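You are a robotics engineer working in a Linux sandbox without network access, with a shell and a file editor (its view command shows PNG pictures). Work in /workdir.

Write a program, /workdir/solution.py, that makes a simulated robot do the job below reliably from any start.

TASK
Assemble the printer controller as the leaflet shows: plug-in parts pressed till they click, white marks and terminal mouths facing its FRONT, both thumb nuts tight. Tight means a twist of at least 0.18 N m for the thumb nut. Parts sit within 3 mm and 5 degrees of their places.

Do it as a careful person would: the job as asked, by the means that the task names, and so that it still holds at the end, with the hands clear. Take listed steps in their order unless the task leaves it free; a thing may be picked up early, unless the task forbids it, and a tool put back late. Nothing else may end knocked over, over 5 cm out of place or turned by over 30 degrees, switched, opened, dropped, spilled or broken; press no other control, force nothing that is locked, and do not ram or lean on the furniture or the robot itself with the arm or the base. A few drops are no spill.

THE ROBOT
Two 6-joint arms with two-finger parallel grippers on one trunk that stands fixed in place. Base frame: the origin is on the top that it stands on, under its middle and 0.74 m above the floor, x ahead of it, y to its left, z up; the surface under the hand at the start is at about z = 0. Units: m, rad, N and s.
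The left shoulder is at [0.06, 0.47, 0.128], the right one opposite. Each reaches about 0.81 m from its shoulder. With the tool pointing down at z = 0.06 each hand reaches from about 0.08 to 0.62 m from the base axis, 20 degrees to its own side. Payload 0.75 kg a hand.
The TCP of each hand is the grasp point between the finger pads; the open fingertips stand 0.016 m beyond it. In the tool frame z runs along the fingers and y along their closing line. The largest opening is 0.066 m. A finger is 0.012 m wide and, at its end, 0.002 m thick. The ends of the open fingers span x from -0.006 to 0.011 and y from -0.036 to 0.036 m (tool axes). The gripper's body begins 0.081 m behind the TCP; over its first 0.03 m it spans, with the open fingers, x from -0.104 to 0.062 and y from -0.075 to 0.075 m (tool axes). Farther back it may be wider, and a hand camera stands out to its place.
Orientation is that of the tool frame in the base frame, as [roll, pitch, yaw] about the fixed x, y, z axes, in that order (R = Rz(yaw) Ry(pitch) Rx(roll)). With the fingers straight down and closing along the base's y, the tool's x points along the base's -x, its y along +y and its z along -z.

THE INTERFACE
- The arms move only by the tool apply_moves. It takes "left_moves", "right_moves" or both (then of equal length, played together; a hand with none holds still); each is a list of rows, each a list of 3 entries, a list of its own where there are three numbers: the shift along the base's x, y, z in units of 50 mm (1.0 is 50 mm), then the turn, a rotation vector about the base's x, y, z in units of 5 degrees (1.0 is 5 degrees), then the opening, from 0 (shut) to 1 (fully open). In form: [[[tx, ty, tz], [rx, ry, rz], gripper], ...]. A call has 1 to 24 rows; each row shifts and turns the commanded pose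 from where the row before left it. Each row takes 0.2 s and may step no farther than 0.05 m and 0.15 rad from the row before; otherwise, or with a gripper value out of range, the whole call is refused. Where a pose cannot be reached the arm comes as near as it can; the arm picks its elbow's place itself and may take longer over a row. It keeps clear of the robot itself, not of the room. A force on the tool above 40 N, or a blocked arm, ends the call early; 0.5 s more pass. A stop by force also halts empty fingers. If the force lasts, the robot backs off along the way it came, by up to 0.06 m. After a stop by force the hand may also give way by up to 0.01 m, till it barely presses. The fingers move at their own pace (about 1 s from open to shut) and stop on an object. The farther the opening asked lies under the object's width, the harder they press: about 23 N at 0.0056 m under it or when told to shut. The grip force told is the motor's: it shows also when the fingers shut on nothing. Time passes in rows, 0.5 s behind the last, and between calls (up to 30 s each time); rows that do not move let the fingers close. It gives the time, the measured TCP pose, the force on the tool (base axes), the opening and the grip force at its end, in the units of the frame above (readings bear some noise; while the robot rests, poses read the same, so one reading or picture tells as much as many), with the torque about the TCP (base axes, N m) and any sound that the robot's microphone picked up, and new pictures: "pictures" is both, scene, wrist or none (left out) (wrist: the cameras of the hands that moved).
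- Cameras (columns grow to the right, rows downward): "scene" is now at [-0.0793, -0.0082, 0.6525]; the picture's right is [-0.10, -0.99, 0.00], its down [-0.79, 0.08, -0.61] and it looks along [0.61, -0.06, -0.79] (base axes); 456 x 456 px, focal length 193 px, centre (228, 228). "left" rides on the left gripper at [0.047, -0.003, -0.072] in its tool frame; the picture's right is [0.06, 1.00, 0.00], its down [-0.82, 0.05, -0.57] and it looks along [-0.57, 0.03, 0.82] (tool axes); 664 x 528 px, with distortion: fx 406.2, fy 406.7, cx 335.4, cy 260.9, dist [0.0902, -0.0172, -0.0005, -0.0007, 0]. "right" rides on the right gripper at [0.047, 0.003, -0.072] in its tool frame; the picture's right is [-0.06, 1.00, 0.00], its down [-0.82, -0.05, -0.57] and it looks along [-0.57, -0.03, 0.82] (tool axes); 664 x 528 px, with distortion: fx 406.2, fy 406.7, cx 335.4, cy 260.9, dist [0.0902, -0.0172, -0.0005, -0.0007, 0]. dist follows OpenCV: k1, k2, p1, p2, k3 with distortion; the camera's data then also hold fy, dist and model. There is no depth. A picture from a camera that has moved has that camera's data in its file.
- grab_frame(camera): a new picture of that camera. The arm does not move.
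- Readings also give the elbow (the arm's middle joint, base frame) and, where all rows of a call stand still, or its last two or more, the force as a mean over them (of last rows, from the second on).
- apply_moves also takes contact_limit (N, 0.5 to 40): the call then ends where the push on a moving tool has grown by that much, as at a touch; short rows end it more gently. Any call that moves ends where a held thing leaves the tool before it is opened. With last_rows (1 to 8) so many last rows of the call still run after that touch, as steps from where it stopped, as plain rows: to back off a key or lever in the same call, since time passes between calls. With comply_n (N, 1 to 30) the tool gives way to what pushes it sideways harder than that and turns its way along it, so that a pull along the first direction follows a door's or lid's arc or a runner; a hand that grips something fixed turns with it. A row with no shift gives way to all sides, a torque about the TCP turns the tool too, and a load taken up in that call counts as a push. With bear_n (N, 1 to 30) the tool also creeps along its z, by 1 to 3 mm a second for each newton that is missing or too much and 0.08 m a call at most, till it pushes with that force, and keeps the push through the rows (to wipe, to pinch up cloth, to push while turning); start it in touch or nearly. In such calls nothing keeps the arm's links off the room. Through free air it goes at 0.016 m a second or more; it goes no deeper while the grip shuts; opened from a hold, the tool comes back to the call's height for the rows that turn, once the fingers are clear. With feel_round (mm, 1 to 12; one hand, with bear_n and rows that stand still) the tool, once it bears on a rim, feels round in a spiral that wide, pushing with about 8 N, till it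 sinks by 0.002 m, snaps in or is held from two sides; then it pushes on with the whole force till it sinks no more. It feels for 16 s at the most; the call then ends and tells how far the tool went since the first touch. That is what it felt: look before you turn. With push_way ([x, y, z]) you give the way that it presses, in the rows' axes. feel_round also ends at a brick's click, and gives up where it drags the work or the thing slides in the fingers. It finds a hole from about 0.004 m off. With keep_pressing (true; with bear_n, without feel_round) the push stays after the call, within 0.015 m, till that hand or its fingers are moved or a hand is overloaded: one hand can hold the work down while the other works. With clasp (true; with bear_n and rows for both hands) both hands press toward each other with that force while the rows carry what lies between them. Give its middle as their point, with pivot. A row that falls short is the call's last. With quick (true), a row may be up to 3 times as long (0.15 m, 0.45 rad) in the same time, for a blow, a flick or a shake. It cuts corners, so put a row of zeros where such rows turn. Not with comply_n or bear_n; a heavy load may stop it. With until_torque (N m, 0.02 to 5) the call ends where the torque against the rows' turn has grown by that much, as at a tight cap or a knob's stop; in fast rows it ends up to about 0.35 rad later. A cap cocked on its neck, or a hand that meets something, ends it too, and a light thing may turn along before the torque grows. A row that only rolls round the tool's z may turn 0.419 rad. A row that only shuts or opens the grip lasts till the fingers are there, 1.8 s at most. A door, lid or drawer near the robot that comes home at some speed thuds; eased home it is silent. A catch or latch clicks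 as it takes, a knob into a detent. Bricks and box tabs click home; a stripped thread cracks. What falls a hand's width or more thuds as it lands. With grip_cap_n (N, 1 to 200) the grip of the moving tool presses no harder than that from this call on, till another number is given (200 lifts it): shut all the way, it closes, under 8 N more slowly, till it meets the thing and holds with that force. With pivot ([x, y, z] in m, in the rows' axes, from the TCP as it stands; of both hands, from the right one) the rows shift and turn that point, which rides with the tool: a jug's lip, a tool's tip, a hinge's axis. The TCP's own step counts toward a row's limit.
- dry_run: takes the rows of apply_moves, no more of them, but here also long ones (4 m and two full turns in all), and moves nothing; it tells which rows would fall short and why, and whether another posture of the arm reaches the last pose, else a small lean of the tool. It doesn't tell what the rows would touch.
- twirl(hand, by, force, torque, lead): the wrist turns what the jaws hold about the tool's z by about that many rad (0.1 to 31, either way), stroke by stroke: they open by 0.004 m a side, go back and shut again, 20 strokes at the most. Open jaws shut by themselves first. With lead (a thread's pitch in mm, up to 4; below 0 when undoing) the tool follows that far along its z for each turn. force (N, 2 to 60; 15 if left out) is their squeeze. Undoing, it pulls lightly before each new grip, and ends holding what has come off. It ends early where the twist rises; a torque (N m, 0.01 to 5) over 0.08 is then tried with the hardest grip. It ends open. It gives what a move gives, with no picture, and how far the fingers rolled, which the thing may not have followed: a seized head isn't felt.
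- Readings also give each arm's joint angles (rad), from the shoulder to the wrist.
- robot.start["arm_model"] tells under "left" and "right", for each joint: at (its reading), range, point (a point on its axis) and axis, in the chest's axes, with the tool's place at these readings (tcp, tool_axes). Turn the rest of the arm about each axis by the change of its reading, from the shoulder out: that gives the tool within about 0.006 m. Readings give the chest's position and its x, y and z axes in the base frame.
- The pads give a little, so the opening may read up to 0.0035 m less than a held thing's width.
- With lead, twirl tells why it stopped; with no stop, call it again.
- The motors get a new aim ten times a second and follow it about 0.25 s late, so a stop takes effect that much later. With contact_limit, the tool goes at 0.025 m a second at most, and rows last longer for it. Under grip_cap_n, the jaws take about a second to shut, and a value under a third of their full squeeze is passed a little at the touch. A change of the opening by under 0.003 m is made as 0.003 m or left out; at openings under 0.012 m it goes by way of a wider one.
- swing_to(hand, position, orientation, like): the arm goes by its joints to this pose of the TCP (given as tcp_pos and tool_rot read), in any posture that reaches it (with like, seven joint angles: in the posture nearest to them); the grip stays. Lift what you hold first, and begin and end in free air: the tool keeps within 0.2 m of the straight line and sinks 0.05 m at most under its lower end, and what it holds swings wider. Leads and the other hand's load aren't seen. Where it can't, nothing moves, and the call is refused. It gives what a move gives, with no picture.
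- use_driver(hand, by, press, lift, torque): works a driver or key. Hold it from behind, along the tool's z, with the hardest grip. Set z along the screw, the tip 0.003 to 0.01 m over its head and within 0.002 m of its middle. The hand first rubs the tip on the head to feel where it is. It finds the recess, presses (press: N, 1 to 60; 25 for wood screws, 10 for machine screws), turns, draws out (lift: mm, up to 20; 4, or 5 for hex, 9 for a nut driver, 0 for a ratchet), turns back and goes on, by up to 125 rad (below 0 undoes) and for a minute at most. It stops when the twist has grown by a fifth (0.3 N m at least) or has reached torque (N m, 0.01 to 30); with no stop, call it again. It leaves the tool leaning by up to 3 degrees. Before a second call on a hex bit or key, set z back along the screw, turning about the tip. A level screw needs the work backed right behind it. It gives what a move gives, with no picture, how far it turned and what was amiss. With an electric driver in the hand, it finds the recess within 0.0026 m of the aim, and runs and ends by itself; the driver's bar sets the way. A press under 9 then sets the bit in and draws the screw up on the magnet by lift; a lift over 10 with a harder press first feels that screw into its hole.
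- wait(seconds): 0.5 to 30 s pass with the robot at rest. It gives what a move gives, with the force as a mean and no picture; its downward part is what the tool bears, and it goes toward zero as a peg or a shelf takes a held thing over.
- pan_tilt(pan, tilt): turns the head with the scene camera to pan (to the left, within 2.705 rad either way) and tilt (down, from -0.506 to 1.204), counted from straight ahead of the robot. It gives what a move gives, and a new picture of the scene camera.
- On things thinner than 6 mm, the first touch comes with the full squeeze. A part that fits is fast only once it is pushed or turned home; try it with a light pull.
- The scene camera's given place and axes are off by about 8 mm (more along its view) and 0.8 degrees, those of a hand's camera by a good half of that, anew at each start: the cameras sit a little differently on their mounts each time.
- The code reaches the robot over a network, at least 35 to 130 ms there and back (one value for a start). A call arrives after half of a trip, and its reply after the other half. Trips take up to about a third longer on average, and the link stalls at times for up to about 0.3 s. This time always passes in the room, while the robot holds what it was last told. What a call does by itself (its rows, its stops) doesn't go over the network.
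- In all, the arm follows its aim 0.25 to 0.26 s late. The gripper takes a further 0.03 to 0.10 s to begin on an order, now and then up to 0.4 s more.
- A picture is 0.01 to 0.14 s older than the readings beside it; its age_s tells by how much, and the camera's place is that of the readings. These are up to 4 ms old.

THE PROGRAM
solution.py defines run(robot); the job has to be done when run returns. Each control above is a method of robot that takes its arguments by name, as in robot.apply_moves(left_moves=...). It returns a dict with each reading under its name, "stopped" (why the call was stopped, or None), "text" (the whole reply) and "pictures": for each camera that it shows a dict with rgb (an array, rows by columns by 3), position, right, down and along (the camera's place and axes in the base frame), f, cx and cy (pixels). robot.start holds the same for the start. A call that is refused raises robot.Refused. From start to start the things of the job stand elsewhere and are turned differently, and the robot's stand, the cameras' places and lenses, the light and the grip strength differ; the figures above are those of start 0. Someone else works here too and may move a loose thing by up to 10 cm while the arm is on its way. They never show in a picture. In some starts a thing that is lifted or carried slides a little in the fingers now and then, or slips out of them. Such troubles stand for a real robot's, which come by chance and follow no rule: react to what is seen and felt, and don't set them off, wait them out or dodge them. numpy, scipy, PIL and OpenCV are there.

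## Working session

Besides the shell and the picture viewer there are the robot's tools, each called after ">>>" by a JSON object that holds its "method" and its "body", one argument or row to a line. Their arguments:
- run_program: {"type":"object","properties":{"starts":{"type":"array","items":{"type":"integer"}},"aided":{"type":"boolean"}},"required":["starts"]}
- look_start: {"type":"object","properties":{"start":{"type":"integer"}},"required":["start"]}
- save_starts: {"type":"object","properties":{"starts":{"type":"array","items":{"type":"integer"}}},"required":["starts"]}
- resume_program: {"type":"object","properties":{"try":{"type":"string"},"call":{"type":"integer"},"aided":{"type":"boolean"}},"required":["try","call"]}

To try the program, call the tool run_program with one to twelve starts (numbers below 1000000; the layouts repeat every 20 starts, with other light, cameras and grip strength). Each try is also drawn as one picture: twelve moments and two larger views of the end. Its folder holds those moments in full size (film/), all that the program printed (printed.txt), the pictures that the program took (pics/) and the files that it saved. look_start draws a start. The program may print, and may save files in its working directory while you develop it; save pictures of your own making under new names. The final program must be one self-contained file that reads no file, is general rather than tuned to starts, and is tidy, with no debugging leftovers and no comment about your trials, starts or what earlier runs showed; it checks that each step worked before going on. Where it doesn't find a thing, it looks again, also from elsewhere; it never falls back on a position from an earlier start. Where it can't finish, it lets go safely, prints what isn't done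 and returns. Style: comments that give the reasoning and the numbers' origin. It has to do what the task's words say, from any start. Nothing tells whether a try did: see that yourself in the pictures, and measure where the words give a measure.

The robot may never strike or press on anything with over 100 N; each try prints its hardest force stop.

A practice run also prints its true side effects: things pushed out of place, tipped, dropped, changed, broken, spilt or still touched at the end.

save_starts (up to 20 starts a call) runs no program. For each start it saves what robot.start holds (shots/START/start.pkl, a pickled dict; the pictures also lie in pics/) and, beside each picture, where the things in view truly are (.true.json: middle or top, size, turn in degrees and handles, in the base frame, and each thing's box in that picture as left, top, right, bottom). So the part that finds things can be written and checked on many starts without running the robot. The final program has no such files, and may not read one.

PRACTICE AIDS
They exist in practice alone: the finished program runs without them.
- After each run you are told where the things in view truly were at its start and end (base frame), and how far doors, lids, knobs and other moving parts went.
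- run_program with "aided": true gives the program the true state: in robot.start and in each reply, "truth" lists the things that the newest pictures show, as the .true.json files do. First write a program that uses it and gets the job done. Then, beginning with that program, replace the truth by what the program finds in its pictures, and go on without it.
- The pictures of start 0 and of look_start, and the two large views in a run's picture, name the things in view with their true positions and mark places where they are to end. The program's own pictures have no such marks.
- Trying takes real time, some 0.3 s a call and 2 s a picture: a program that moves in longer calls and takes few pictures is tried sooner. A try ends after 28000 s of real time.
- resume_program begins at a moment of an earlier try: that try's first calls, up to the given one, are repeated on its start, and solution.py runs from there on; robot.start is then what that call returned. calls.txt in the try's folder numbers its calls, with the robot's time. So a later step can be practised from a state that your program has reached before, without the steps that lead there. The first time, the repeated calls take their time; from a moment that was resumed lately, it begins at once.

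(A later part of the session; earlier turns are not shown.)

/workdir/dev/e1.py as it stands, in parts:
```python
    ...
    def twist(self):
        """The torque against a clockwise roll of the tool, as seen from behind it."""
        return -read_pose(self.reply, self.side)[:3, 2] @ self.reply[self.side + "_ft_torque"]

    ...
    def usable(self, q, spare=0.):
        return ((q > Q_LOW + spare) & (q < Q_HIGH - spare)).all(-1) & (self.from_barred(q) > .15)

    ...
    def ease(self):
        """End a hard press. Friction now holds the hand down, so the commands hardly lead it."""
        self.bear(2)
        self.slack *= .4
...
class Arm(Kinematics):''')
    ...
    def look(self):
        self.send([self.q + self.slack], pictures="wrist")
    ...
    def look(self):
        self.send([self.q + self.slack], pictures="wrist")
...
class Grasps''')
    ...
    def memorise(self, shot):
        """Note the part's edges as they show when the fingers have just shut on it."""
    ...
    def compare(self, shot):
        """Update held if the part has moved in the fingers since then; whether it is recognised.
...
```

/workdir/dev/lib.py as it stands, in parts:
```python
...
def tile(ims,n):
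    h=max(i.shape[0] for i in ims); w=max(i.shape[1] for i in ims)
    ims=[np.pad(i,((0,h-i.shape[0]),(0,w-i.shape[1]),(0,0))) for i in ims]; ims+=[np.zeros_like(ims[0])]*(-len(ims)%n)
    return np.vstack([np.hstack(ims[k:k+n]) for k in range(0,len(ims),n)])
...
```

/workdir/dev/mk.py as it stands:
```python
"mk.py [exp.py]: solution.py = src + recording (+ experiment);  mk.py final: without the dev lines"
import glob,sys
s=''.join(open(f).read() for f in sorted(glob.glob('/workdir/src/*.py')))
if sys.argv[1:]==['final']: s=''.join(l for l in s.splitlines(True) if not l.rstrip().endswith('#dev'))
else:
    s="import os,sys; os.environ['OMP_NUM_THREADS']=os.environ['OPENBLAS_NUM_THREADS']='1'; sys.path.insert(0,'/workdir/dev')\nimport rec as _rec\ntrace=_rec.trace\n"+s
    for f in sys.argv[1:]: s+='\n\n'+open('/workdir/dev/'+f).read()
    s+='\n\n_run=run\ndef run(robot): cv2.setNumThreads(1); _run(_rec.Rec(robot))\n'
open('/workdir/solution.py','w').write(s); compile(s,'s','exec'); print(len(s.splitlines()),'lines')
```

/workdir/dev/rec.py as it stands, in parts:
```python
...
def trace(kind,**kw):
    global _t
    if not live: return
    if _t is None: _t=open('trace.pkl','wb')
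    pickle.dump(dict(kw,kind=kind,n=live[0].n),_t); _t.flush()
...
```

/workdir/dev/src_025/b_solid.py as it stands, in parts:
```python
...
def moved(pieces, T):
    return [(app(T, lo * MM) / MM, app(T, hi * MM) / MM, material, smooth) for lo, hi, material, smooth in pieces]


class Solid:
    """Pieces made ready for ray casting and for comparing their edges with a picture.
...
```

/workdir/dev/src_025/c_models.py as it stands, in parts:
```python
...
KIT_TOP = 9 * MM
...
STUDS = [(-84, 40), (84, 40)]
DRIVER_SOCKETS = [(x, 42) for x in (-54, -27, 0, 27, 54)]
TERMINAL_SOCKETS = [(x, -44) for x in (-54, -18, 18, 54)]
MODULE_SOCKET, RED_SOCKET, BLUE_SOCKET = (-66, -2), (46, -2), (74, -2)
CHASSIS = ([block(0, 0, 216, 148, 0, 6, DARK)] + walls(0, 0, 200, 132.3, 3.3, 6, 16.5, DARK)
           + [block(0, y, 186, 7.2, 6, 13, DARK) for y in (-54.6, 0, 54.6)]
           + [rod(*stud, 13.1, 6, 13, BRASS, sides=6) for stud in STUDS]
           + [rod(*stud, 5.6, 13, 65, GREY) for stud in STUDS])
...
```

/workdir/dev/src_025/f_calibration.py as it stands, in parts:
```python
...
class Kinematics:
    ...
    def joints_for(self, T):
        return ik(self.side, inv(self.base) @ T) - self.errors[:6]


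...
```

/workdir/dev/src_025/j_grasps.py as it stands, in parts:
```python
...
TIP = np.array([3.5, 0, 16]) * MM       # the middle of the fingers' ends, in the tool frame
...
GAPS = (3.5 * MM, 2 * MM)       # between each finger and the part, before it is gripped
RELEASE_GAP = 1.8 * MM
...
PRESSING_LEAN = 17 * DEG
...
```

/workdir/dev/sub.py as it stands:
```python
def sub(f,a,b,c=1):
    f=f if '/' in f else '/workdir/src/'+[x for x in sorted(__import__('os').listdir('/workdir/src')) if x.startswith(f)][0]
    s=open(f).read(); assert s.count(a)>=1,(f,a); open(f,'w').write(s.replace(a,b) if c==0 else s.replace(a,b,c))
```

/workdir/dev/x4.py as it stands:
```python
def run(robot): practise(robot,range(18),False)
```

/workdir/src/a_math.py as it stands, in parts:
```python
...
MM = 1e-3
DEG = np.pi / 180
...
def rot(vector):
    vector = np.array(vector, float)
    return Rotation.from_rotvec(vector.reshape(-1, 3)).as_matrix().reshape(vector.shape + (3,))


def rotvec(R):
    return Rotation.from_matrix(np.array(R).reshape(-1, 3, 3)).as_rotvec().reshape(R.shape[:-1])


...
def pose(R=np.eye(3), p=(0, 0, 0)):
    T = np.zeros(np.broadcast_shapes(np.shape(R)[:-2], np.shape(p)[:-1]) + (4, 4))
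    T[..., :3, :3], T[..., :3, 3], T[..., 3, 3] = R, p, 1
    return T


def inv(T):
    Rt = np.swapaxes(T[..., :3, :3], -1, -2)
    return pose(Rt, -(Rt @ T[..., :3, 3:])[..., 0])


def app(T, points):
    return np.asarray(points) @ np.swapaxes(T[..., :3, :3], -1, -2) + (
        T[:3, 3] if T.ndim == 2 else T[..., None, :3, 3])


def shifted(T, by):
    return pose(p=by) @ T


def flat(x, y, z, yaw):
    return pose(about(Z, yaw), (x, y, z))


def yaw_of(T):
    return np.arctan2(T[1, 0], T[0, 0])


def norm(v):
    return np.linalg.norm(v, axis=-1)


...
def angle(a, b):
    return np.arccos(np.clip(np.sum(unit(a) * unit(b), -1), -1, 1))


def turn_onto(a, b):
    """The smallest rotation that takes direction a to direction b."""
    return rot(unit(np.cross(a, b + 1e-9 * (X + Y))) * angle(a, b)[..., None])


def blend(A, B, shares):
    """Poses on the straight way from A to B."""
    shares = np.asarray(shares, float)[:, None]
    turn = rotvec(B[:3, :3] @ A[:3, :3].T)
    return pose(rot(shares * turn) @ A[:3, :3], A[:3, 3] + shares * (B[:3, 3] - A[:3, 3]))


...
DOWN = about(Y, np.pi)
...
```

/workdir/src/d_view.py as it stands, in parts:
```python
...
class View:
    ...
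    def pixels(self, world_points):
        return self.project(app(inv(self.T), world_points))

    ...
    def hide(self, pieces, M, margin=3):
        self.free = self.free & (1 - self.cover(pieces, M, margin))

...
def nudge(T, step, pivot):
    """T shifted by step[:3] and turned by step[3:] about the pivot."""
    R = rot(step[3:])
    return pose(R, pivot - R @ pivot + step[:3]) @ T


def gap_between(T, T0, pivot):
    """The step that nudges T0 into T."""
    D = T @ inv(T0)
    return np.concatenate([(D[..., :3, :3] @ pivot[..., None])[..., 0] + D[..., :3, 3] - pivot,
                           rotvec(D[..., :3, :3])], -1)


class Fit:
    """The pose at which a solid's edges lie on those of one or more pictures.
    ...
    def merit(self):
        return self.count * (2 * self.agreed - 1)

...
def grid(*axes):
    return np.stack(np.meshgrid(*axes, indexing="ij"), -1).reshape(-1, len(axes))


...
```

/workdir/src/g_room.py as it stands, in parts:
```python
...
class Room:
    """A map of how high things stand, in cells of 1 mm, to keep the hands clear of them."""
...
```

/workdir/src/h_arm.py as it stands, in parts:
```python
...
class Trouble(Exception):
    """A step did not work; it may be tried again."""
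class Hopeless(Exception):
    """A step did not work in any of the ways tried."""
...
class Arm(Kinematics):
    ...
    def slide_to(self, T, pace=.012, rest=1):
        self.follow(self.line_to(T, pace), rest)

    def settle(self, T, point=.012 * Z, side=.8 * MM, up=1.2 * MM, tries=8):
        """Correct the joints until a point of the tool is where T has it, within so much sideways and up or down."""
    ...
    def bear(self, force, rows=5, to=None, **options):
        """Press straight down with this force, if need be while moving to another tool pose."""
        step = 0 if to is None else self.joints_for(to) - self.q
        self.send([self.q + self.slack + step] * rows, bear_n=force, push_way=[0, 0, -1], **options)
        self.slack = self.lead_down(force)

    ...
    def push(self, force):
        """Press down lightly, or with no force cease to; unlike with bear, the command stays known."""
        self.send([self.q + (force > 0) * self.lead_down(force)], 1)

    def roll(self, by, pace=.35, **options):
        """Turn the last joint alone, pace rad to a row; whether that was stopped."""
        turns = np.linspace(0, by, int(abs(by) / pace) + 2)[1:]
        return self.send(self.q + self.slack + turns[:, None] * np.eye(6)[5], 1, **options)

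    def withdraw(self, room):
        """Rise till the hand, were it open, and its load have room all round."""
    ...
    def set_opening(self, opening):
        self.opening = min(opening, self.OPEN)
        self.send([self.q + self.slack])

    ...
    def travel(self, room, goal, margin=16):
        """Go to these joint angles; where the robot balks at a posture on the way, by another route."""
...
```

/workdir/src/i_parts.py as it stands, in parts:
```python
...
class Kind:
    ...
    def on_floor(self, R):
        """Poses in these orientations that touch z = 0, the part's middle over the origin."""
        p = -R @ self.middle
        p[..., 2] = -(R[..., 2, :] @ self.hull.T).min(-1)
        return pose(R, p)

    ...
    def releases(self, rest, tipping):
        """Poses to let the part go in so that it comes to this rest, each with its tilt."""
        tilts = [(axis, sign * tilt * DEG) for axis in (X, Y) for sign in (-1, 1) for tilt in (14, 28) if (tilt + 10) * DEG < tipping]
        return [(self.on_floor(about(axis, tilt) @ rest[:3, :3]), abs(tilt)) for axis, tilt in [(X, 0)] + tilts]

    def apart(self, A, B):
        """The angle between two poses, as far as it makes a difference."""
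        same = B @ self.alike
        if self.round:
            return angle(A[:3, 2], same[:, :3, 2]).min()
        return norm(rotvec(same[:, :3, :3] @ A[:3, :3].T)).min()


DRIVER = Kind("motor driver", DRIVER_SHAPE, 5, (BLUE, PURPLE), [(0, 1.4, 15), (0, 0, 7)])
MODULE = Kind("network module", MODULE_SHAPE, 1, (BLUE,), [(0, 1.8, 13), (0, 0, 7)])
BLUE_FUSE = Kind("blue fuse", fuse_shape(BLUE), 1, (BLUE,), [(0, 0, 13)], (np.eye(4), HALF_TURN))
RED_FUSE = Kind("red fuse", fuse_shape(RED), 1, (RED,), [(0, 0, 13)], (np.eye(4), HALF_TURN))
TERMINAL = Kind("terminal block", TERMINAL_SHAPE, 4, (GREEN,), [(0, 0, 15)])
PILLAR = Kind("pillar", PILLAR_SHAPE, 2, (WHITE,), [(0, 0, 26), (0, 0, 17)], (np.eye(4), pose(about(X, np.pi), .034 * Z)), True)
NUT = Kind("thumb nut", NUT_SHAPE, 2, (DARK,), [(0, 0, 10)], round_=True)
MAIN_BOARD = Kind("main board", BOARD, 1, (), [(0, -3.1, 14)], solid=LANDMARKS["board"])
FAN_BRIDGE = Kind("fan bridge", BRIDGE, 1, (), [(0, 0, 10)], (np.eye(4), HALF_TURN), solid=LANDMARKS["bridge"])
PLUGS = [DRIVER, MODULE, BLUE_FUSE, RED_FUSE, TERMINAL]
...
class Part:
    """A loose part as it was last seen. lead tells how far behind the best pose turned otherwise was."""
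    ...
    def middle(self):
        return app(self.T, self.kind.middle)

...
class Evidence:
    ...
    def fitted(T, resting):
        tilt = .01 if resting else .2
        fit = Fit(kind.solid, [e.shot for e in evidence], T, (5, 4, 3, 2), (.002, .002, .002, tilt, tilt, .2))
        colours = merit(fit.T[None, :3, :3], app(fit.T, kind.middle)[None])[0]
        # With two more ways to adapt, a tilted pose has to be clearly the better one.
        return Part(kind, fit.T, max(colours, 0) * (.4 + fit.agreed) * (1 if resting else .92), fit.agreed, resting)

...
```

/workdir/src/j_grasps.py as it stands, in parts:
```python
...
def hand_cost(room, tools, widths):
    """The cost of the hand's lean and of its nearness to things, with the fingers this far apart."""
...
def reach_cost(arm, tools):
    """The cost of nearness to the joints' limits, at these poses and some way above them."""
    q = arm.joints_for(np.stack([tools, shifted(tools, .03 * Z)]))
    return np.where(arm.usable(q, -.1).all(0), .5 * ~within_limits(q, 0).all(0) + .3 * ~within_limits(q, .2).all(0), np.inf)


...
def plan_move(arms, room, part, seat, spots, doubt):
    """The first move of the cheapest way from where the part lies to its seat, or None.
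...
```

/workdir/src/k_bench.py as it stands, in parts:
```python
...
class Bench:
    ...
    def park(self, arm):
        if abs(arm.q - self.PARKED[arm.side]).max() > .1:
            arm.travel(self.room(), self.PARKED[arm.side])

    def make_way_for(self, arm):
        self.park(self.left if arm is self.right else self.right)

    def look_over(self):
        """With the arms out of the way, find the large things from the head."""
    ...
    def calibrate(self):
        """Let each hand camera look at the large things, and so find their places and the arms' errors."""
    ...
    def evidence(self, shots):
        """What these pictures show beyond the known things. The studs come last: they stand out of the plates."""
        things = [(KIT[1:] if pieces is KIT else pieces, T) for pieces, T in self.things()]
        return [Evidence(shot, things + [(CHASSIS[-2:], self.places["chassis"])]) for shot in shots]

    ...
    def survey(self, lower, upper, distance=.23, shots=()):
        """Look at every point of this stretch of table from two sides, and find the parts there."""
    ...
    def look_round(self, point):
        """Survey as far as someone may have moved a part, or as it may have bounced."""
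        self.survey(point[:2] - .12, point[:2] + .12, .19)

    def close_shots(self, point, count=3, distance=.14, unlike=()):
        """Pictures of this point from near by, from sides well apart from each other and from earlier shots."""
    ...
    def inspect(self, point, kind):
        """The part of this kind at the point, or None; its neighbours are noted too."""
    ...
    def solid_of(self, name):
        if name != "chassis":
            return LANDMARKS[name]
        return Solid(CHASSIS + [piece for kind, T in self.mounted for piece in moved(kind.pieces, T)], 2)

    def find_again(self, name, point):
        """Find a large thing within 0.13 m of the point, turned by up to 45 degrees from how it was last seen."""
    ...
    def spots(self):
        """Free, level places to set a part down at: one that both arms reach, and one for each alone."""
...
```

```bash
cd /workdir/dev; cat > ../src/m_job.py <<'E'


# -------------------------------------------------------------------- job

class Seat:
    """A part's place: x, y and z in mm from the middle of the board's top.

    entry is how far above that the part first meets the socket's rim or the stud's end.
    """

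    def __init__(self, kind, x, y, z, entry):
        self.kind, self.on_board, self.entry = kind, pose(p=np.array([x, y, z]) * MM), entry * MM


BOARD_ON_CHASSIS = pose(p=.016 * Z)
# In the leaflet's order. Within its step 4 the red fuse goes first: the blue one would be in the leaning hand's way.
SEATS = ([Seat(MAIN_BOARD, 0, 0, 0, 52)] + [Seat(DRIVER, *socket, 1.5, 5.5) for socket in DRIVER_SOCKETS]
         + [Seat(RED_FUSE, *RED_SOCKET, 1.5, 6), Seat(BLUE_FUSE, *BLUE_SOCKET, 1.5, 6), Seat(MODULE, *MODULE_SOCKET, 1.5, 5.5)]
         + [Seat(TERMINAL, *socket, .8, 6.7) for socket in TERMINAL_SOCKETS]
         + [Seat(PILLAR, *stud, 0, 50) for stud in STUDS] + [Seat(FAN_BRIDGE, 0, 40, 34, 16)]
         + [Seat(NUT, *stud, 38, 12) for stud in STUDS])
LARGE = {MAIN_BOARD: "board", FAN_BRIDGE: "bridge"}
CATCH = 3 * MM      # a plug sinks freely into its socket till it is this far from home
TWIST = .25         # N m as read: the 0.18 asked for, 0.04 of the joint's friction and some to spare
STROKE = 2.8        # rad to either side, of the last joint's 3.05


class Job(Bench):
    """The assembly, seat by seat. Each move begins with a fresh look, so any of them can simply be done again."""

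    def __init__(self, robot):
        super().__init__(robot)
        self.done, self.racks = [], {}
        self.move = None        # the move whose part is in the fingers
        self.focus = None       # the kind and the place last worked on: where to look after a mishap
        # Of the seat now being filled:
        self.offered = False    # whether a part may be in it
        self.presses = 0        # full presses on its plug
        self.tight = False      # whether its nut has borne the full twist
        self.handled = []       # places where its parts were put down or gave trouble, and what that counts

    @property
    def snapped(self):
        return any(arm.snaps for arm in self.arms.values())

    # ---- seeing

    def place_of(self, seat):
        """Sockets are where the board has come to lie; the studs belong to the chassis."""
        board = self.mounted[0][1] if seat.kind in PLUGS else BOARD_ON_CHASSIS
        return self.places["chassis"] @ board @ seat.on_board

    def sight_seat(self, seat, shots):
        """The seat's pose as these pictures have it, which takes in the small errors of the arm that took them.

        The board has some play in the chassis, so only the one that bears the seat is fitted.
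        """
        chassis, whole = self.places["chassis"], self.solid_of("chassis")
        leeway = (.005, .005, .001, .003, .003, .03)
        fit = Fit(whole, shots, chassis, (12, 8, 5, 3), leeway)
        trace("chassis", T=fit.T, T0=chassis, agreed=fit.agreed, count=fit.count)  #dev
        if fit.count < 150:     # hidden by what the hand holds
            return self.place_of(seat)
        if fit.agreed < .35:
            raise Trouble("the chassis is not where it was")
        things = [CHASSIS] + [moved(kind.pieces, T) for kind, T in self.mounted]
        solid = Solid(things.pop(int(seat.kind in PLUGS)), 1.2, sum(things, []))
        fine = Fit(solid, shots, fit.T, (4, 3, 2), (.001, .001, .0004, .002, .002, .005))
        trace("chassis", T=fine.T, T0=fit.T, agreed=fine.agreed, count=fine.count)  #dev
        self.places["chassis"] = flat(*fit.T[:2, 3], KIT_TOP, yaw_of(fit.T))
        return (fine.T if fine.count > 100 and fine.agreed > .5 else fit.T) @ inv(self.places["chassis"]) @ self.place_of(seat)

    def choose(self, kind):
        """A loose part of this kind, freshly seen from near by; best the one last handled."""
        if kind in LARGE:
            return Part(kind, self.find_again(LARGE[kind]))
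        searches = self.searches(kind)
        for _ in range(60):
            known = [part for part in self.parts if part.kind is kind]
            if known:
                part = max(known, key=lambda part: part.agreed + part.worth / 2 - part.tilt / 4 + self.urgency(part))
                part = self.inspect(part.middle, kind)
                if part:
                    return part
            elif next(searches, False) is False:
                break
        raise Hopeless(f"no {kind.name} is to be found")

    def urgency(self, part):
        """A part that lies on the board goes first, then one that was just put down; one that gave trouble goes last."""
        on_board = (abs(app(inv(self.places["chassis"]), part.middle)[:2]) < [.1, .066]).all()
        return 4 * on_board + sum(worth for point, worth in self.handled if norm(point - part.middle) < .02)

    def see_held(self):
        """Look how the part sits in the fingers; returns the picture without the part's pixels."""
        move = self.move
        arm, shot = move.arm, move.arm.look()
        if arm.width < move.width - 4 * MM:
            raise Trouble(f"the {move.kind.name} has slipped")
        if not move.compare(shot):
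            raise Trouble(f"it is unclear how the {move.kind.name} sits in the fingers")
        shot.hide(move.kind.pieces, inv(arm.mount) @ move.held)
        arm.load = app(move.held, move.kind.skin)
        return shot

    # ---- taking and putting

    def backed_off(self, move, tool, by):
        """The tool pose drawn back along the fingers till their ends are this far short of the part."""
        points = app(move.held, move.kind.skin)
        return tool @ pose(p=(points[norm(points[:, :2]) < .025, 2].min() - TIP[2] - by) * Z)

    def grip(self, part, move):
        """Go to the part, look once more, since it may have been moved meanwhile, and close on it."""
        arm, kind = move.arm, move.kind
        self.make_way_for(arm)
        arm.set_opening(move.width + 2 * move.gap)
        arm.travel(self.room(), arm.joints_for(self.backed_off(move, move.start @ move.grasp, .02)))
        fit = Fit(kind.solid, [arm.look()], move.start, (6, 4, 3, 2), (.0007, .02))
        trace("before", T=fit.T, T0=move.start, agreed=fit.agreed, count=fit.count)  #dev
        if fit.agreed < .35:
            raise Trouble(f"the {kind.name} is not where it was")
        tool = fit.T @ move.grasp
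        near = self.backed_off(move, tool, .004)
        arm.slide_to(near, .006)
        arm.settle(near, up=3 * MM)
        for T in blend(near, tool, [.6, 1]):
            arm.slide_to(T, .004)
        arm.settle(tool, side=1.2 * MM, tries=5)
        arm.opening = 0
        shot = arm.look()
        miss = gap_between(inv(arm.tool) @ fit.T, move.held, TIP) * [1, 0, 1, 0, 1, 0]
        trace("gripped", width=arm.width, due=move.width, slip=miss)  #dev
        if not move.fits_fingers or norm(miss[:3]) > 5 * MM:
            self.let_go(move, move.gap)
            raise Trouble(f"the fingers missed the {kind.name}")
        move.held = nudge(move.held, miss, TIP)
        move.memorise(shot)
        arm.load, self.move = app(move.held, kind.skin), move
        self.parts = [other for other in self.parts if other is not part]
        self.absent = LARGE.get(kind)

    def let_go(self, move, gap):
        arm = move.arm
        arm.push(0)
        arm.set_opening(max(move.width, arm.width) + 2 * gap)
        arm.load, self.move = np.zeros((0, 3)), None
        arm.slide_to(self.backed_off(move, arm.tool, .006), .005)

    def best_end(self, ends, extra=0):
        """Of these poses of the part, the one that suits the hand best as it now holds it; None if none will do."""
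        move = self.move
        tools = ends @ inv(move.held)
        cost = (hand_cost(self.room(), tools, np.full(len(ends), move.width + 2 * RELEASE_GAP)) + reach_cost(move.arm, tools)
                + extra - .3 * (norm(gap_between(ends, move.end, move.end[:3, 3])[:, 3:]) < .1))
        return cost.argmin() if np.isfinite(cost.min()) else None

    def somewhere(self):
        """Where to put the held part down if it can't go where it was meant to."""
        move = self.move
        if move.kind in LARGE:
            ends = self.racks[LARGE[move.kind]] @ move.kind.alike
            return ends[self.best_end(ends) or 0]
        rests = [(release, 1 - tipping + tilt) for rest, tipping in move.kind.rests for release, tilt in move.kind.releases(rest, tipping)]
        rests.append((move.kind.on_floor((move.arm.tool @ move.held)[:3, :3]), 3))
        rests.append((move.kind.on_floor(DOWN @ move.held[:3, :3]), 4))
        places = [flat(*spot, yaw) for spot in self.spots() for yaw in np.arange(12) * 30 * DEG]
        ends = np.array([place @ rest for place in places for rest, _ in rests])
        k = self.best_end(ends, np.tile([cost for _, cost in rests], len(places)))
        return move.start if k is None else ends[k]

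    def set_down(self, end, watching=True):
        move = self.move
        arm = move.arm
        arm.travel(self.room(), arm.joints_for(shifted(end, .025 * Z) @ inv(move.held)))
        if watching:
            self.see_held()
            # Where a slide has brought the fingers too near the floor, the part may drop a little.
            ends = shifted(end, np.arange(4)[:, None] * MM * Z)
            k = self.best_end(ends, np.arange(4))
            if k is None:
                raise Trouble(f"the {move.kind.name} has turned in the fingers")
            end = ends[k]
        tool = end @ inv(move.held)
        arm.slide_to(shifted(tool, .006 * Z), .005)
        arm.settle(shifted(tool, .005 * Z), side=2 * MM, up=2 * MM)
        arm.slide_to(shifted(tool, -MM * Z), .002)
        arm.settle(shifted(tool, -.5 * MM * Z), side=2 * MM, tries=3)
        self.let_go(move, GAPS[0])
        self.leave(move.kind, end)
        self.handled.append((app(end, move.kind.middle), 2))
        arm.withdraw(self.room())

    def leave(self, kind, T):
        """Note that a part now lies loose about here."""
        self.focus = kind, app(T, kind.middle)
        if kind in LARGE:
            self.places[LARGE[kind]], self.absent = T, None
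        else:
            self.parts.append(Part(kind, T))

    # ---- seating

    def line_up(self, seat):
        """Bring the part just over its seat, looking at both on the way down; returns the part's pose when seated."""
        move, place = self.move, self.place_of(seat)
        arm, turn = move.arm, None
        # The first look is from above the studs' ends, in case the chassis has been moved.
        for height in (max(.056 - seat.on_board[2, 3], seat.entry + .012), seat.entry + .004, seat.entry + .004):
            held, k = move.held, self.best_end(shifted(place, 2 * MM * Z) @ move.kind.turns)
            if k is None:
                raise Trouble(f"the {move.kind.name} cannot be seated as it is held")
            first, turn, move.end = turn is None, move.kind.turns[k], place @ move.kind.turns[k]
            tools = shifted(move.end, np.linspace(height, seat.entry + .004, 8)[:, None] * Z) @ inv(held)
            tool = tools[arm.usable(arm.joints_for(tools), -.1).argmax()]
            if norm(tool[:3, 3] - arm.tool[:3, 3]) > .005 or first:
                arm.travel(self.room(), arm.joints_for(tool))
            if not first:
                arm.settle(tool, held[:3, 3], up=1.5 * MM)
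            seen = self.sight_seat(seat, [self.see_held()])
            shift, place = norm(seen[:3, 3] - place[:3, 3]), seen
            if not first and move.held is held and shift < 2 * MM:
                break
        return place @ turn

    def enter(self, seat):
        """Lower the part into its socket or onto its stud; whether it went in."""
        move = self.move
        arm, move.end = move.arm, self.line_up(seat)
        tool = shifted(move.end, (seat.entry + .002) * Z) @ inv(move.held)
        arm.settle(tool, app(move.held @ inv(move.end), move.foot), side=.4 * MM, tries=10)
        self.note("hover")  #dev
        self.offered = True
        arm.slide_to(shifted(tool, -.006 * Z), .002)
        self.note("lowered")  #dev
        if seat.kind is NUT:
            arm.slide_to(shifted(tool, -.009 * Z), .002)
            arm.push(2)
            self.note("borne")  #dev
            return move.offset[2] < seat.entry - 3 * MM
        # On the rim it would stay at the entry, but for the hand's give of about 0.1 mm a newton.
        inside = seat.entry - (1.7 * MM if seat.kind in PLUGS else 3.5 * MM)
        for options in ({"rows": 6}, {"feel_round": 2.5}):
            if move.offset[2] > inside - MM:
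                arm.bear(5, **options)
                self.note("borne")  #dev
            if move.offset[2] < inside or arm.snaps:
                # Beside its socket it would sink, too, and deeper.
                return arm.snaps or norm(move.offset[:2]) < 4.5 * MM and move.offset[2] > -MM
        return False

    def note(self, what):  #dev
        move = self.move; C = pose(self.places["chassis"][:3, :3], move.end[:3, 3])  #dev
        trace("state", what=what, T=inv(C) @ move.arm.tool @ move.held @ inv(move.end) @ C, text=move.arm.reply["text"], stopped=move.arm.reply["stopped"])  #dev

    def turned_about_foot(self, turn):
        return nudge(self.move.arm.tool, np.r_[0, 0, 0, turn], self.move.foot + self.move.offset)

    def press(self):
        """Press a plug till it snaps home; at most 25 N are needed, and the robot stops at 40 N.

        One that is cocked jams, so it is rocked in small steps to take it through the upright.
        """
        move = self.move
        arm = move.arm
        if arm.snaps or angle(arm.tool[:3, 2], -Z) > PRESSING_LEAN + 3 * DEG:
            return
        self.presses += 1
        arm.bear(28, rows=12)
        self.note("pressed")  #dev
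        for step in (0, 3, 3, 3, -9, -3, -3, -3, 9):
            if not arm.snaps and -2 * CATCH < move.offset[2] < CATCH + MM:
                arm.bear(28, rows=5 if step else 12, to=self.turned_about_foot(step * DEG * arm.tool[:3, 1]))
                self.note("rocked")  #dev
        arm.ease()

    def insert(self, seat):
        move = self.move
        arm, kind = move.arm, move.kind
        for _ in range(3):
            if self.enter(seat):
                if kind in LARGE:
                    self.see_held()     # with only one hole on its stud it would have turned in the fingers
                move.docked = True
                if kind in PLUGS:
                    self.press()
                if kind not in PLUGS or arm.snaps or move.offset[2] < CATCH + 2 * MM:
                    break
            move.docked = False
            arm.withdraw(self.room())
        else:
            raise Trouble(f"the {kind.name} does not go in")
        if kind is NUT:
            self.screw_down()
        elif kind not in PLUGS:
            # The board has still to pass the chassis's rim, 2.5 mm above its seat.
            over = shifted(move.end, 4.5 * MM * Z) @ inv(move.held)
            arm.slide_to(over, .004)
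            arm.settle(over, move.held[:3, 3], side=.5 * MM, tries=4)
            self.note("over")  #dev
            arm.bear(4, rows=6)
            self.note("down")  #dev

    def stays_on_nut(self, since):
        """Fingers that slip round a nut soon wander off it."""
        arm = self.move.arm
        return arm.width > self.move.width - 3.5 * MM and norm((arm.tool - since)[:2, 3]) < 4 * MM

    def tighten(self):
        """Go on in small steps and read the twist after each, as with a torque wrench; whether it was reached."""
        arm = self.move.arm
        start, twists = arm.tool, []
        while len(twists) < 14 and arm.q[5] < STROKE + .15 and self.stays_on_nut(start):
            arm.roll(.04)
            twists.append(arm.twist)
            trace("twist", twist=arm.twist, q=arm.q[5], lag=arm.slack[5], width=arm.width, off=(arm.tool - start)[:3, 3])  #dev
            # Single readings scatter by 0.03 N m.
            if len(twists) > 2 and np.mean(twists[-3:]) > TWIST:
                return True
        return False

    def screw_down(self):
        """Turn the nut, stroke by stroke, till it bears the twist. It takes about six turns.

        The last joint alone does it, nearly a turn a stroke: the robot's own twirl lets the soft arm wander off the nut.
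        """
        move = self.move
        arm, axis, turned = move.arm, move.end[:3, 3].copy(), 0
        for _ in range(14):
            if turned < 2 * np.pi:      # till the thread has surely taken
                arm.push(2)
            grips = [arm.tool]
            while arm.q[5] < STROKE - .1:
                before = arm.q[5]
                snug = arm.roll(min(STROKE - before, .7), .14, until_torque=.16)
                turned += arm.q[5] - before
                if not self.stays_on_nut(grips[-1]):
                    break
                grips.append(arm.tool)
                if snug:
                    self.tight = self.tighten()
                    if self.tight:
                        return
                    break
            # The soft arm yields to the shut fingers, so each grip tells where the nut lies along its closing line.
            across = np.array(grips)[:, :2, 1]
            misses = np.sum(across * (np.array(grips)[:, :2, 3] - axis[:2]), 1)
            axis[:2] += np.linalg.solve(across.T @ across + .5 * np.eye(2), across.T @ misses)
            trace("stroke", turned=turned, axis=axis - move.end[:3, 3], grips=len(grips), misses=misses)  #dev
            arm.set_opening(move.width + .01)
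            for back in (-STROKE - arm.q[5], 0):
                # The fingers' ends stay 7 mm above the bridge, level with the knob's lower part.
                level = turn_onto(arm.tool[:3, 2], -Z) @ arm.tool[:3, :3]
                tool = pose(level, axis + (TIP[2] + .007) * Z - (not back) * level @ NUT_AXIS)
                if not back or norm((tool - arm.tool)[:2, 3]) > 2.5 * MM or arm.tool[2, 3] < tool[2, 3] - 3 * MM:
                    arm.settle(tool, side=.8 * MM, up=2 * MM, tries=5)
                if back:
                    arm.roll(back)
            arm.set_opening(0)
            self.note("regripped")  #dev
            if not move.fits_fingers:
                raise Trouble("the fingers missed the thumb nut")

    # ---- checking

    def sight_in_seat(self, seat):
        """The part that is in the seat or stands in its mouth, and the seat's pose as the same pictures have it."""
        kind, nominal = seat.kind, self.place_of(seat)
        self.parts = [part for part in self.parts if norm(part.middle - app(nominal, kind.middle)) > .012]
        leans = pose(rot(grid(*[np.arange(-2, 3) * 7 * DEG] * 2, [0])))
        tries = [shifted(lean, CATCH * .7 * Z) for lean in leans[::1 if kind in FUSES else 12]] if kind in PLUGS else []
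        tries += [pose(p=lift * Z) for lift in (0, CATCH, seat.entry)]
        shots = []
        for _ in range(2):
            shots = self.close_shots(app(nominal, kind.middle), 2, .2 if kind in LARGE else .14, shots,
                                     [(kind.pieces, shifted(nominal, CATCH * Z))])
            clear = [copy.copy(shot) for shot in shots]
            for shot in clear:
                shot.hide(kind.pieces, inv(shot.T) @ nominal, 5)
            place = self.sight_seat(seat, clear)
            fit = max((Fit(kind.solid, shots, place @ T, (6, 4, 3, 2), (.001, .001, .002, .07, .07, .04), place[:3, 3]) for T in tries),
                      key=lambda fit: fit.merit)
            part = Part(kind, fit.T, agreed=fit.agreed)
            # An empty socket of the part's colour also fits its edges, but lacks the colour above the rim.
            colour = np.mean([e.merit(kind, fit.T[None, :3, :3], part.middle[None]) for e in self.evidence(shots)]) if kind in PLUGS else 0
            trace("result", T=inv(place) @ fit.T, agreed=fit.agreed, off=app(inv(place), part.middle) - kind.middle, colour=colour)  #dev
            if fit.agreed > .47 and colour > -5:
                return part, place
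            if colour < -20:
                break
        return None, place

    def check(self, seat):
        """Look at the seat. If its part is home, note that; if it only stands there, return it to be taken again."""
        kind, (part, place) = seat.kind, self.sight_in_seat(seat)
        if part is None:
            self.offered, self.absent = False, None
            raise Trouble(f"the {kind.name} is not in its seat")
        off, lean = app(inv(place), part.middle) - kind.middle, kind.apart(part.T, place)
        # The pictures are good to about 2 mm in height and 5 degrees; a plug's snap is the surer sign.
        if kind in PLUGS:
            home = self.snapped and off[2] < CATCH and lean < 12 * DEG or self.presses > 3 and off[2] < MM and lean < 4 * DEG
        else:
            home = off[2] < 2 * MM and lean < 4 * DEG and (kind is not NUT or self.tight)
        if not home or norm(off[:2]) > 2.5 * MM:
            if kind in LARGE:
                self.leave(kind, part.T)
            else:
                self.parts.append(part)
            return part
        T = inv(place) @ flat(*part.T[:2, 3], place[2, 3], yaw_of(part.T)) if kind in LARGE else np.eye(4)
        self.mounted.append((kind, inv(self.places["chassis"]) @ self.place_of(seat) @ T))
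        self.places.pop(LARGE.get(kind), None)
        self.absent = None
        self.done.append(seat)

    # ---- the steps

    def stands_in(self, part, seat):
        place = self.place_of(seat)
        off = app(inv(place), part.middle) - part.kind.middle
        return norm(off[:2]) < 4 * MM and off[2] < seat.entry - .5 * MM and part.kind.apart(part.T, place) < 25 * DEG

    def advance(self, seat, part, doubt):
        """Make one move of this part toward its seat."""
        kind = seat.kind
        self.focus, started = (kind, part.middle), kind in PLUGS + [NUT] and self.stands_in(part, seat)
        move = plan_move(list(self.arms.values()), self.room([part, LARGE.get(kind)]), part, self.place_of(seat),
                         [] if started else self.spots(), doubt)
        if move is None:
            raise Trouble(f"there is no way to take the {kind.name}")
        trace("move", name=kind.name, cost=move.cost, side=move.arm.side, start=move.start, end=move.end, grasp=move.grasp, final=move.final, gap=move.gap, width=move.width, tilt=part.tilt)  #dev
        arm = move.arm
        self.offered = move.docked = started
        if not started:
            self.left.snaps = self.right.snaps = 0
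        self.grip(part, move)
        if not started:
            arm.slide_to(shifted(arm.tool, .02 * Z), .005)
            arm.withdraw(self.room())
            self.see_held()
            if not move.final:
                return self.set_down(move.end)
            self.insert(seat)
        elif kind is NUT:
            self.screw_down()
        else:
            arm.slide_to(self.turned_about_foot(rotvec(turn_onto((arm.tool @ move.held)[:3, 2], Z))), .002)
            self.note("righted")  #dev
            self.press()
        self.leave_seat()

    def leave_seat(self):
        move = self.move
        self.let_go(move, RELEASE_GAP)
        self.focus = move.kind, app(move.end, move.kind.middle)
        move.arm.withdraw(Room([(move.kind.pieces, shifted(move.end, CATCH * Z))], self.room()))

    def get_clear(self):
        """Take the hands up, with what they hold unless it has gone or is in its seat."""
        move = self.move
        if move and move.docked:
            self.leave_seat()
        elif move and move.arm.width < min(move.width - 4 * MM, 2 * MM) + MM:
            move.arm.load, self.move = np.zeros((0, 3)), None
            self.leave(move.kind, flat(*(move.arm.tool @ move.held)[:2, 3], move.start[2, 3], yaw_of(move.arm.tool @ move.held)))
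        for arm in self.arms.values():
            arm.withdraw(self.room())

    def put_away(self):
        self.offered = False
        self.make_way_for(self.move.arm)
        self.move.compare(self.move.arm.look())
        self.set_down(self.somewhere(), False)

    def recover(self):
        """After a mishap: get clear, empty the hand, and look again at all that may have changed."""
        self.get_clear()
        self.find_again("chassis")
        if self.move:
            self.put_away()
        elif self.focus and self.focus[0] not in LARGE and not self.offered:
            self.handled.append((self.focus[1], -.5))
            self.look_round(self.focus[1])

    def fill(self, seat):
        self.offered, self.presses, self.tight, self.handled = False, 0, False, []
        troubled = False
        for attempt in range(20):
            try:
                if troubled:
                    self.recover()
                    troubled = False
                part = self.check(seat) if self.offered else None
                if seat in self.done:
                    return
                # Three moves are the most that a part usually needs.
                self.advance(seat, part or self.choose(seat.kind), .3 * max(attempt - 2, 0))
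            except (Trouble, self.robot.Refused) as trouble:
                print(f"{seat.kind.name}: {trouble}")
                trace("trouble", text=str(trouble))  #dev
                troubled = True
        raise Hopeless(f"the {seat.kind.name} could not be seated")

    def prepare(self):
        for _ in range(3):
            try:
                self.look_over()
                shots = self.calibrate()
                self.find_again("chassis")
                self.racks = dict(self.places)
                return self.survey(*self.USUAL, shots=[shot for shot in shots if shot.arm is self.right])
            except (Trouble, self.robot.Refused) as trouble:
                print(f"looking round: {trouble}")
                trace("trouble", text=str(trouble))  #dev
        raise Hopeless("the kit could not be made out")

    def finish(self):
        """Leave the hands empty and clear."""
        for _ in range(3):
            try:
                self.get_clear()
                if self.move:
                    self.put_away()
                for arm in self.arms.values():
                    self.park(arm)
                return
            except (Trouble, self.robot.Refused) as trouble:
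                print(f"clearing the hands: {trouble}")


def run(robot):
    job = Job(robot)
    try:
        job.prepare()
        for seat in SEATS:
            job.fill(seat)
    except Hopeless as reason:
        print(f"Given up: {reason}.")
    finally:
        if job.leaflet is not None:
            job.finish()
        missing = [seat.kind.name for seat in SEATS if seat not in job.done]
        print("Not done: " + ", ".join(missing) if missing else "The controller is assembled.")
E
cat > e2.py <<'E'
from sub import sub
sub('j_grasps','''    def in_tool_frame(self, shot):''','''    @property
    def fits_fingers(self):
        """The pads give, so the opening reads about 1 mm under the part's width."""
        return abs(self.arm.width + MM - self.width) < 2.5 * MM

    @property
    def foot(self):
        """Where the middle of the part's lower end is to go."""
        ends = app(self.end, [[0, 0, 0], [0, 0, 2 * self.kind.middle[2]]])
        return ends[ends[:, 2].argmin()]

    @property
    def offset(self):
        """How far it now is from there."""
        return app(self.arm.tool @ self.held @ inv(self.end), self.foot) - self.foot

    def in_tool_frame(self, shot):''')
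sub('i_parts','PLUGS = [DRIVER, MODULE, BLUE_FUSE, RED_FUSE, TERMINAL]','FUSES = [BLUE_FUSE, RED_FUSE]\nPLUGS = [DRIVER, MODULE, TERMINAL] + FUSES')
sub('i_parts','KINDS = PLUGS + [PILLAR, NUT]','KINDS = [DRIVER, MODULE] + FUSES + [TERMINAL, PILLAR, NUT]')
sub('k_bench','''    def close_shots(self, point, count=3, distance=.14, unlike=()):
        """Pictures of this point from near by, from sides well apart from each other and from earlier shots."""
        self.glances += 1
        room, options = self.room(), []
''','''    def close_shots(self, point, count=3, distance=.14, unlike=(), unlisted=()):
        """Pictures of this point from near by, from sides well apart from each other and from earlier shots."""
        self.glances += 1
        room, options = Room(unlisted, self.room()), []
''')
sub('k_bench','distance + .03, unlike)','distance + .03, unlike, unlisted)')
sub('k_bench','''    def find_again(self, name, point):
        """Find a large thing within 0.13 m of the point, turned by up to 45 degrees from how it was last seen."""
        solid, last = self.solid_of(name), self.places[name]
        last = flat(*point[:2], last[2, 3], yaw_of(last))
''','''    def find_again(self, name):
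        """Find a large thing within 0.13 m and 45 degrees of how it was last seen."""
        solid, point = self.solid_of(name), self.places[name][:3, 3]
        last = flat(*point, yaw_of(self.places[name]))
''')
E
python e2.py; cat lint.py | head -20; python mk.py ck.py x4.py; python lint.py
```

```text
"undefined globals and unused top-level names / methods in solution.py"
import ast,builtins,symtable,re
s=open('/workdir/solution.py').read(); top=symtable.symtable(s,'s','exec'); defined={x.get_name() for x in top.get_symbols() if x.is_assigned() or x.is_imported() or x.is_namespace()}|set(dir(builtins))
def walk(t):
    for x in t.get_symbols():
        if x.is_referenced() and x.is_global() and x.get_name() not in defined: print('undefined',x.get_name(),'in',t.get_name())
        if t.get_type()=='function' and x.is_local() and not x.is_referenced() and not x.is_parameter() and x.get_name()!='_' and not any(x.get_name() in [y.get_name() for y in c.get_symbols()] for c in t.get_children()): print('unused local',x.get_name(),'in',t.get_name())
    for c in t.get_children(): walk(c)
walk(top)
T=ast.parse(s); names=[n.name for n in ast.walk(T) if isinstance(n,(ast.FunctionDef,ast.ClassDef))]+[x.get_name() for x in top.get_symbols() if x.is_assigned()]
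for n in set(names):
    if len(re.findall(r'\b%s\b'%n,s))<2 and not n.startswith('__'): print('unused',n)
stored={n.attr for n in ast.walk(T) if isinstance(n,ast.Attribute) and isinstance(n.ctx,ast.Store)}|set(names)|{t.id for n in ast.walk(T) if isinstance(n,ast.Name) and isinstance(n.ctx,ast.Store) for t in [n]}
for n in ast.walk(T):
    if isinstance(n,ast.Attribute) and isinstance(n.value,ast.Name) and n.value.id in('self','arm','move','kind','part','seat','fit','room','shot') and n.attr not in stored: print('attr?',n.value.id,n.attr,n.lineno)
2499 lines
unused local a in rod
unused local solid in find_leaflet
unused local group in adjust
unused local key in adjust
unused local change in sight_landmarks
unused local middle in skin
unused local rng in route
unused local arch in route
unused local colours in explain
unused local ground in find_parts
unused local chosen in find_parts
unused local half in hand_cost
unused local tilt in plan_move
unused local bare in calibrate
unused local side in calibrate
unused local things in evidence
unused local tree in take_stock
unused local colour in searches
unused local crowded in spots
```

```bash
cd /workdir; ls; wc -l src/*.py; ls dev; cat dev/mk.py; cat dev/ck.py; cat dev/x4.py
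```

```text
dev
pics
runs
shots
solution.py
src
start0
   129 src/a_math.py
   127 src/b_solid.py
    86 src/c_models.py
   238 src/d_view.py
    69 src/e_overview.py
   133 src/f_calibration.py
    84 src/g_room.py
   274 src/h_arm.py
   317 src/i_parts.py
   222 src/j_grasps.py
   231 src/k_bench.py
   544 src/m_job.py
  2454 total
Ms1.pkl
Msk1.pkl
Pboard.pkl
Pkit.pkl
__pycache__
aimed.pkl
ba0.py
base0.py
c1.py
cal0.py
cal10.pkl
cal13.pkl
cal16.pkl
cal18.pkl
cal19.pkl
cal2.pkl
cal4.pkl
cal5.pkl
cal6.pkl
cal8.pkl
ch.py
ck.py
ckpt
e1.py
e2.py
err.pkl
f1.py
f2.py
f3.py
fin.py
g1.py
g2.py
g3.py
g4.py
geo0.py
h1.py
h2.py
h3.py
h4.py
h5.py
h6.py
h7.py
h8.py
h9.py
hd.py
hd2.py
hd3.py
hd4.py
hd5.py
hd6.py
hd7.py
hd8.py
hd9.py
held.pkl
held2.pkl
held3.pkl
held4.pkl
held5.pkl
ht.py
ht2.py
ht3.py
hv.py
k1.py
k2.py
lib.py
lint.py
mk.py
nu.py
o2.py
old_models.py
oor.py
orth.py
p1.py
p2.py
p3.py
p4.py
p5.py
p6.py
p7.py
plot.py
q1.py
q10.py
q2.py
q3.py
q4.py
q5.py
q6.py
q7.py
q8.py
q9.py
r1.py
r2.py
r3.py
r4.py
r5.py
r6.py
r7.py
r8.py
raw.py
rec.py
s1.py
s2.py
s3.py
s4.py
s5.py
s6.py
s7.py
sh.py
sm.py
src_025
sub.py
t1.py
t10.py
t2.py
t3.py
t4.py
t5.py
t6.py
t7.py
t8.py
t9.py
t9b.py
tro.py
tt.py
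tv.py
x1.py
x2.py
x3.py
x4.py
x5.py
xl1.pkl
xr1.pkl
"mk.py [exp.py]: solution.py = src + recording (+ experiment);  mk.py final: without the dev lines"
import glob,sys
s=''.join(open(f).read() for f in sorted(glob.glob('/workdir/src/*.py')))
if sys.argv[1:]==['final']: s=''.join(l for l in s.splitlines(True) if not l.rstrip().endswith('#dev'))
else:
    s="import os,sys; os.environ['OMP_NUM_THREADS']=os.environ['OPENBLAS_NUM_THREADS']='1'; sys.path.insert(0,'/workdir/dev')\nimport rec as _rec\ntrace=_rec.trace\n"+s
    for f in sys.argv[1:]: s+='\n\n'+open('/workdir/dev/'+f).read()
    s+='\n\n_run=run\ndef run(robot): cv2.setNumThreads(1); _run(_rec.Rec(robot))\n'
open('/workdir/solution.py','w').write(s); compile(s,'s','exec'); print(len(s.splitlines()),'lines')
import pickle,glob,traceback
ALL=KINDS+[MAIN_BOARD,FAN_BRIDGE]
def checkpoint(b):
    r=b.robot.wait(seconds=.5)
    for a in b.arms.values(): a.note(r)
    d=dict(arms={h:(a.given_mount,a.errors,a.white,a.slack,a.opening,a.aimed) for h,a in b.arms.items()},places=b.places,leaflet=b.leaflet,glances=b.glances,hints=b.hints,
      parts=[(ALL.index(p.kind),p.T,p.merit,p.agreed,p.lead) for p in b.parts],mounted=[(ALL.index(k),T) for k,T in b.mounted],done=[SEATS.index(s) for s in b.done],key=np.r_[r['left_tcp_pos'],r['right_tcp_pos'],r['clock']*1e-4])
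    os.makedirs('/workdir/dev/ckpt',exist_ok=True); pickle.dump(d,open('/workdir/dev/ckpt/%d_%d.pkl'%(os.getpid(),r['clock']*10),'wb')); trace('ckpt',done=len(b.done),clock=r['clock'],**{k:d[k] for k in('arms','places','leaflet','parts','mounted')})
def restore(robot):
    r=robot.start
    if r['clock']<1: return None
    key=np.r_[r['left_tcp_pos'],r['right_tcp_pos'],r['clock']*1e-4]; d=min((pickle.load(open(f,'rb')) for f in glob.glob('/workdir/dev/ckpt/*.pkl')),key=lambda d:norm(d['key']-key)); print('restored',norm(d['key']-key))
    r['pictures']={h:dict(right=X,down=Y,along=Z,position=0*X) for h in SHOULDER}; b=Job(robot)
    for h,(m,e,w,s,o,*R) in d['arms'].items(): a=b.arms[h]; a.aimed=R[0] if R else None; a.given_mount,a.white,a.slack,a.opening=m,w,s,o; a.set_errors(e)
    b.places,b.leaflet,b.glances,b.hints=d['places'],d['leaflet'],d['glances'],d.get('hints',[]); b.parts=[Part(ALL[p[0]],*p[1:4]) for p in d['parts']]; b.mounted=[(ALL[k],T) for k,T in d['mounted']]; b.done=[SEATS[k] for k in d['done']]
    trace('ckpt',done=len(b.done),clock=r['clock'],**{k:d[k] for k in('arms','places','leaflet','parts','mounted')}); return b
def practise(robot,which,stop=True):
    b=restore(robot)
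    try:
        if b is None: b=Job(robot); b.prepare(); checkpoint(b)
        for k in which:
            seat=SEATS[k]
            if seat in b.done: continue
            trace('seat',k=k,name=seat.kind.name)
            try: b.fill(seat)
            except Hopeless as e:
                print(k,e); trace('trouble',text='HOPELESS %s'%e)
                if stop or k==0: return
                b.recover()
            checkpoint(b)
        b.finish()
    except Exception as e:
        print(traceback.format_exc()[-900:]); trace('trouble',text=traceback.format_exc()[-900:])
def run(robot): practise(robot,range(18),False)
```

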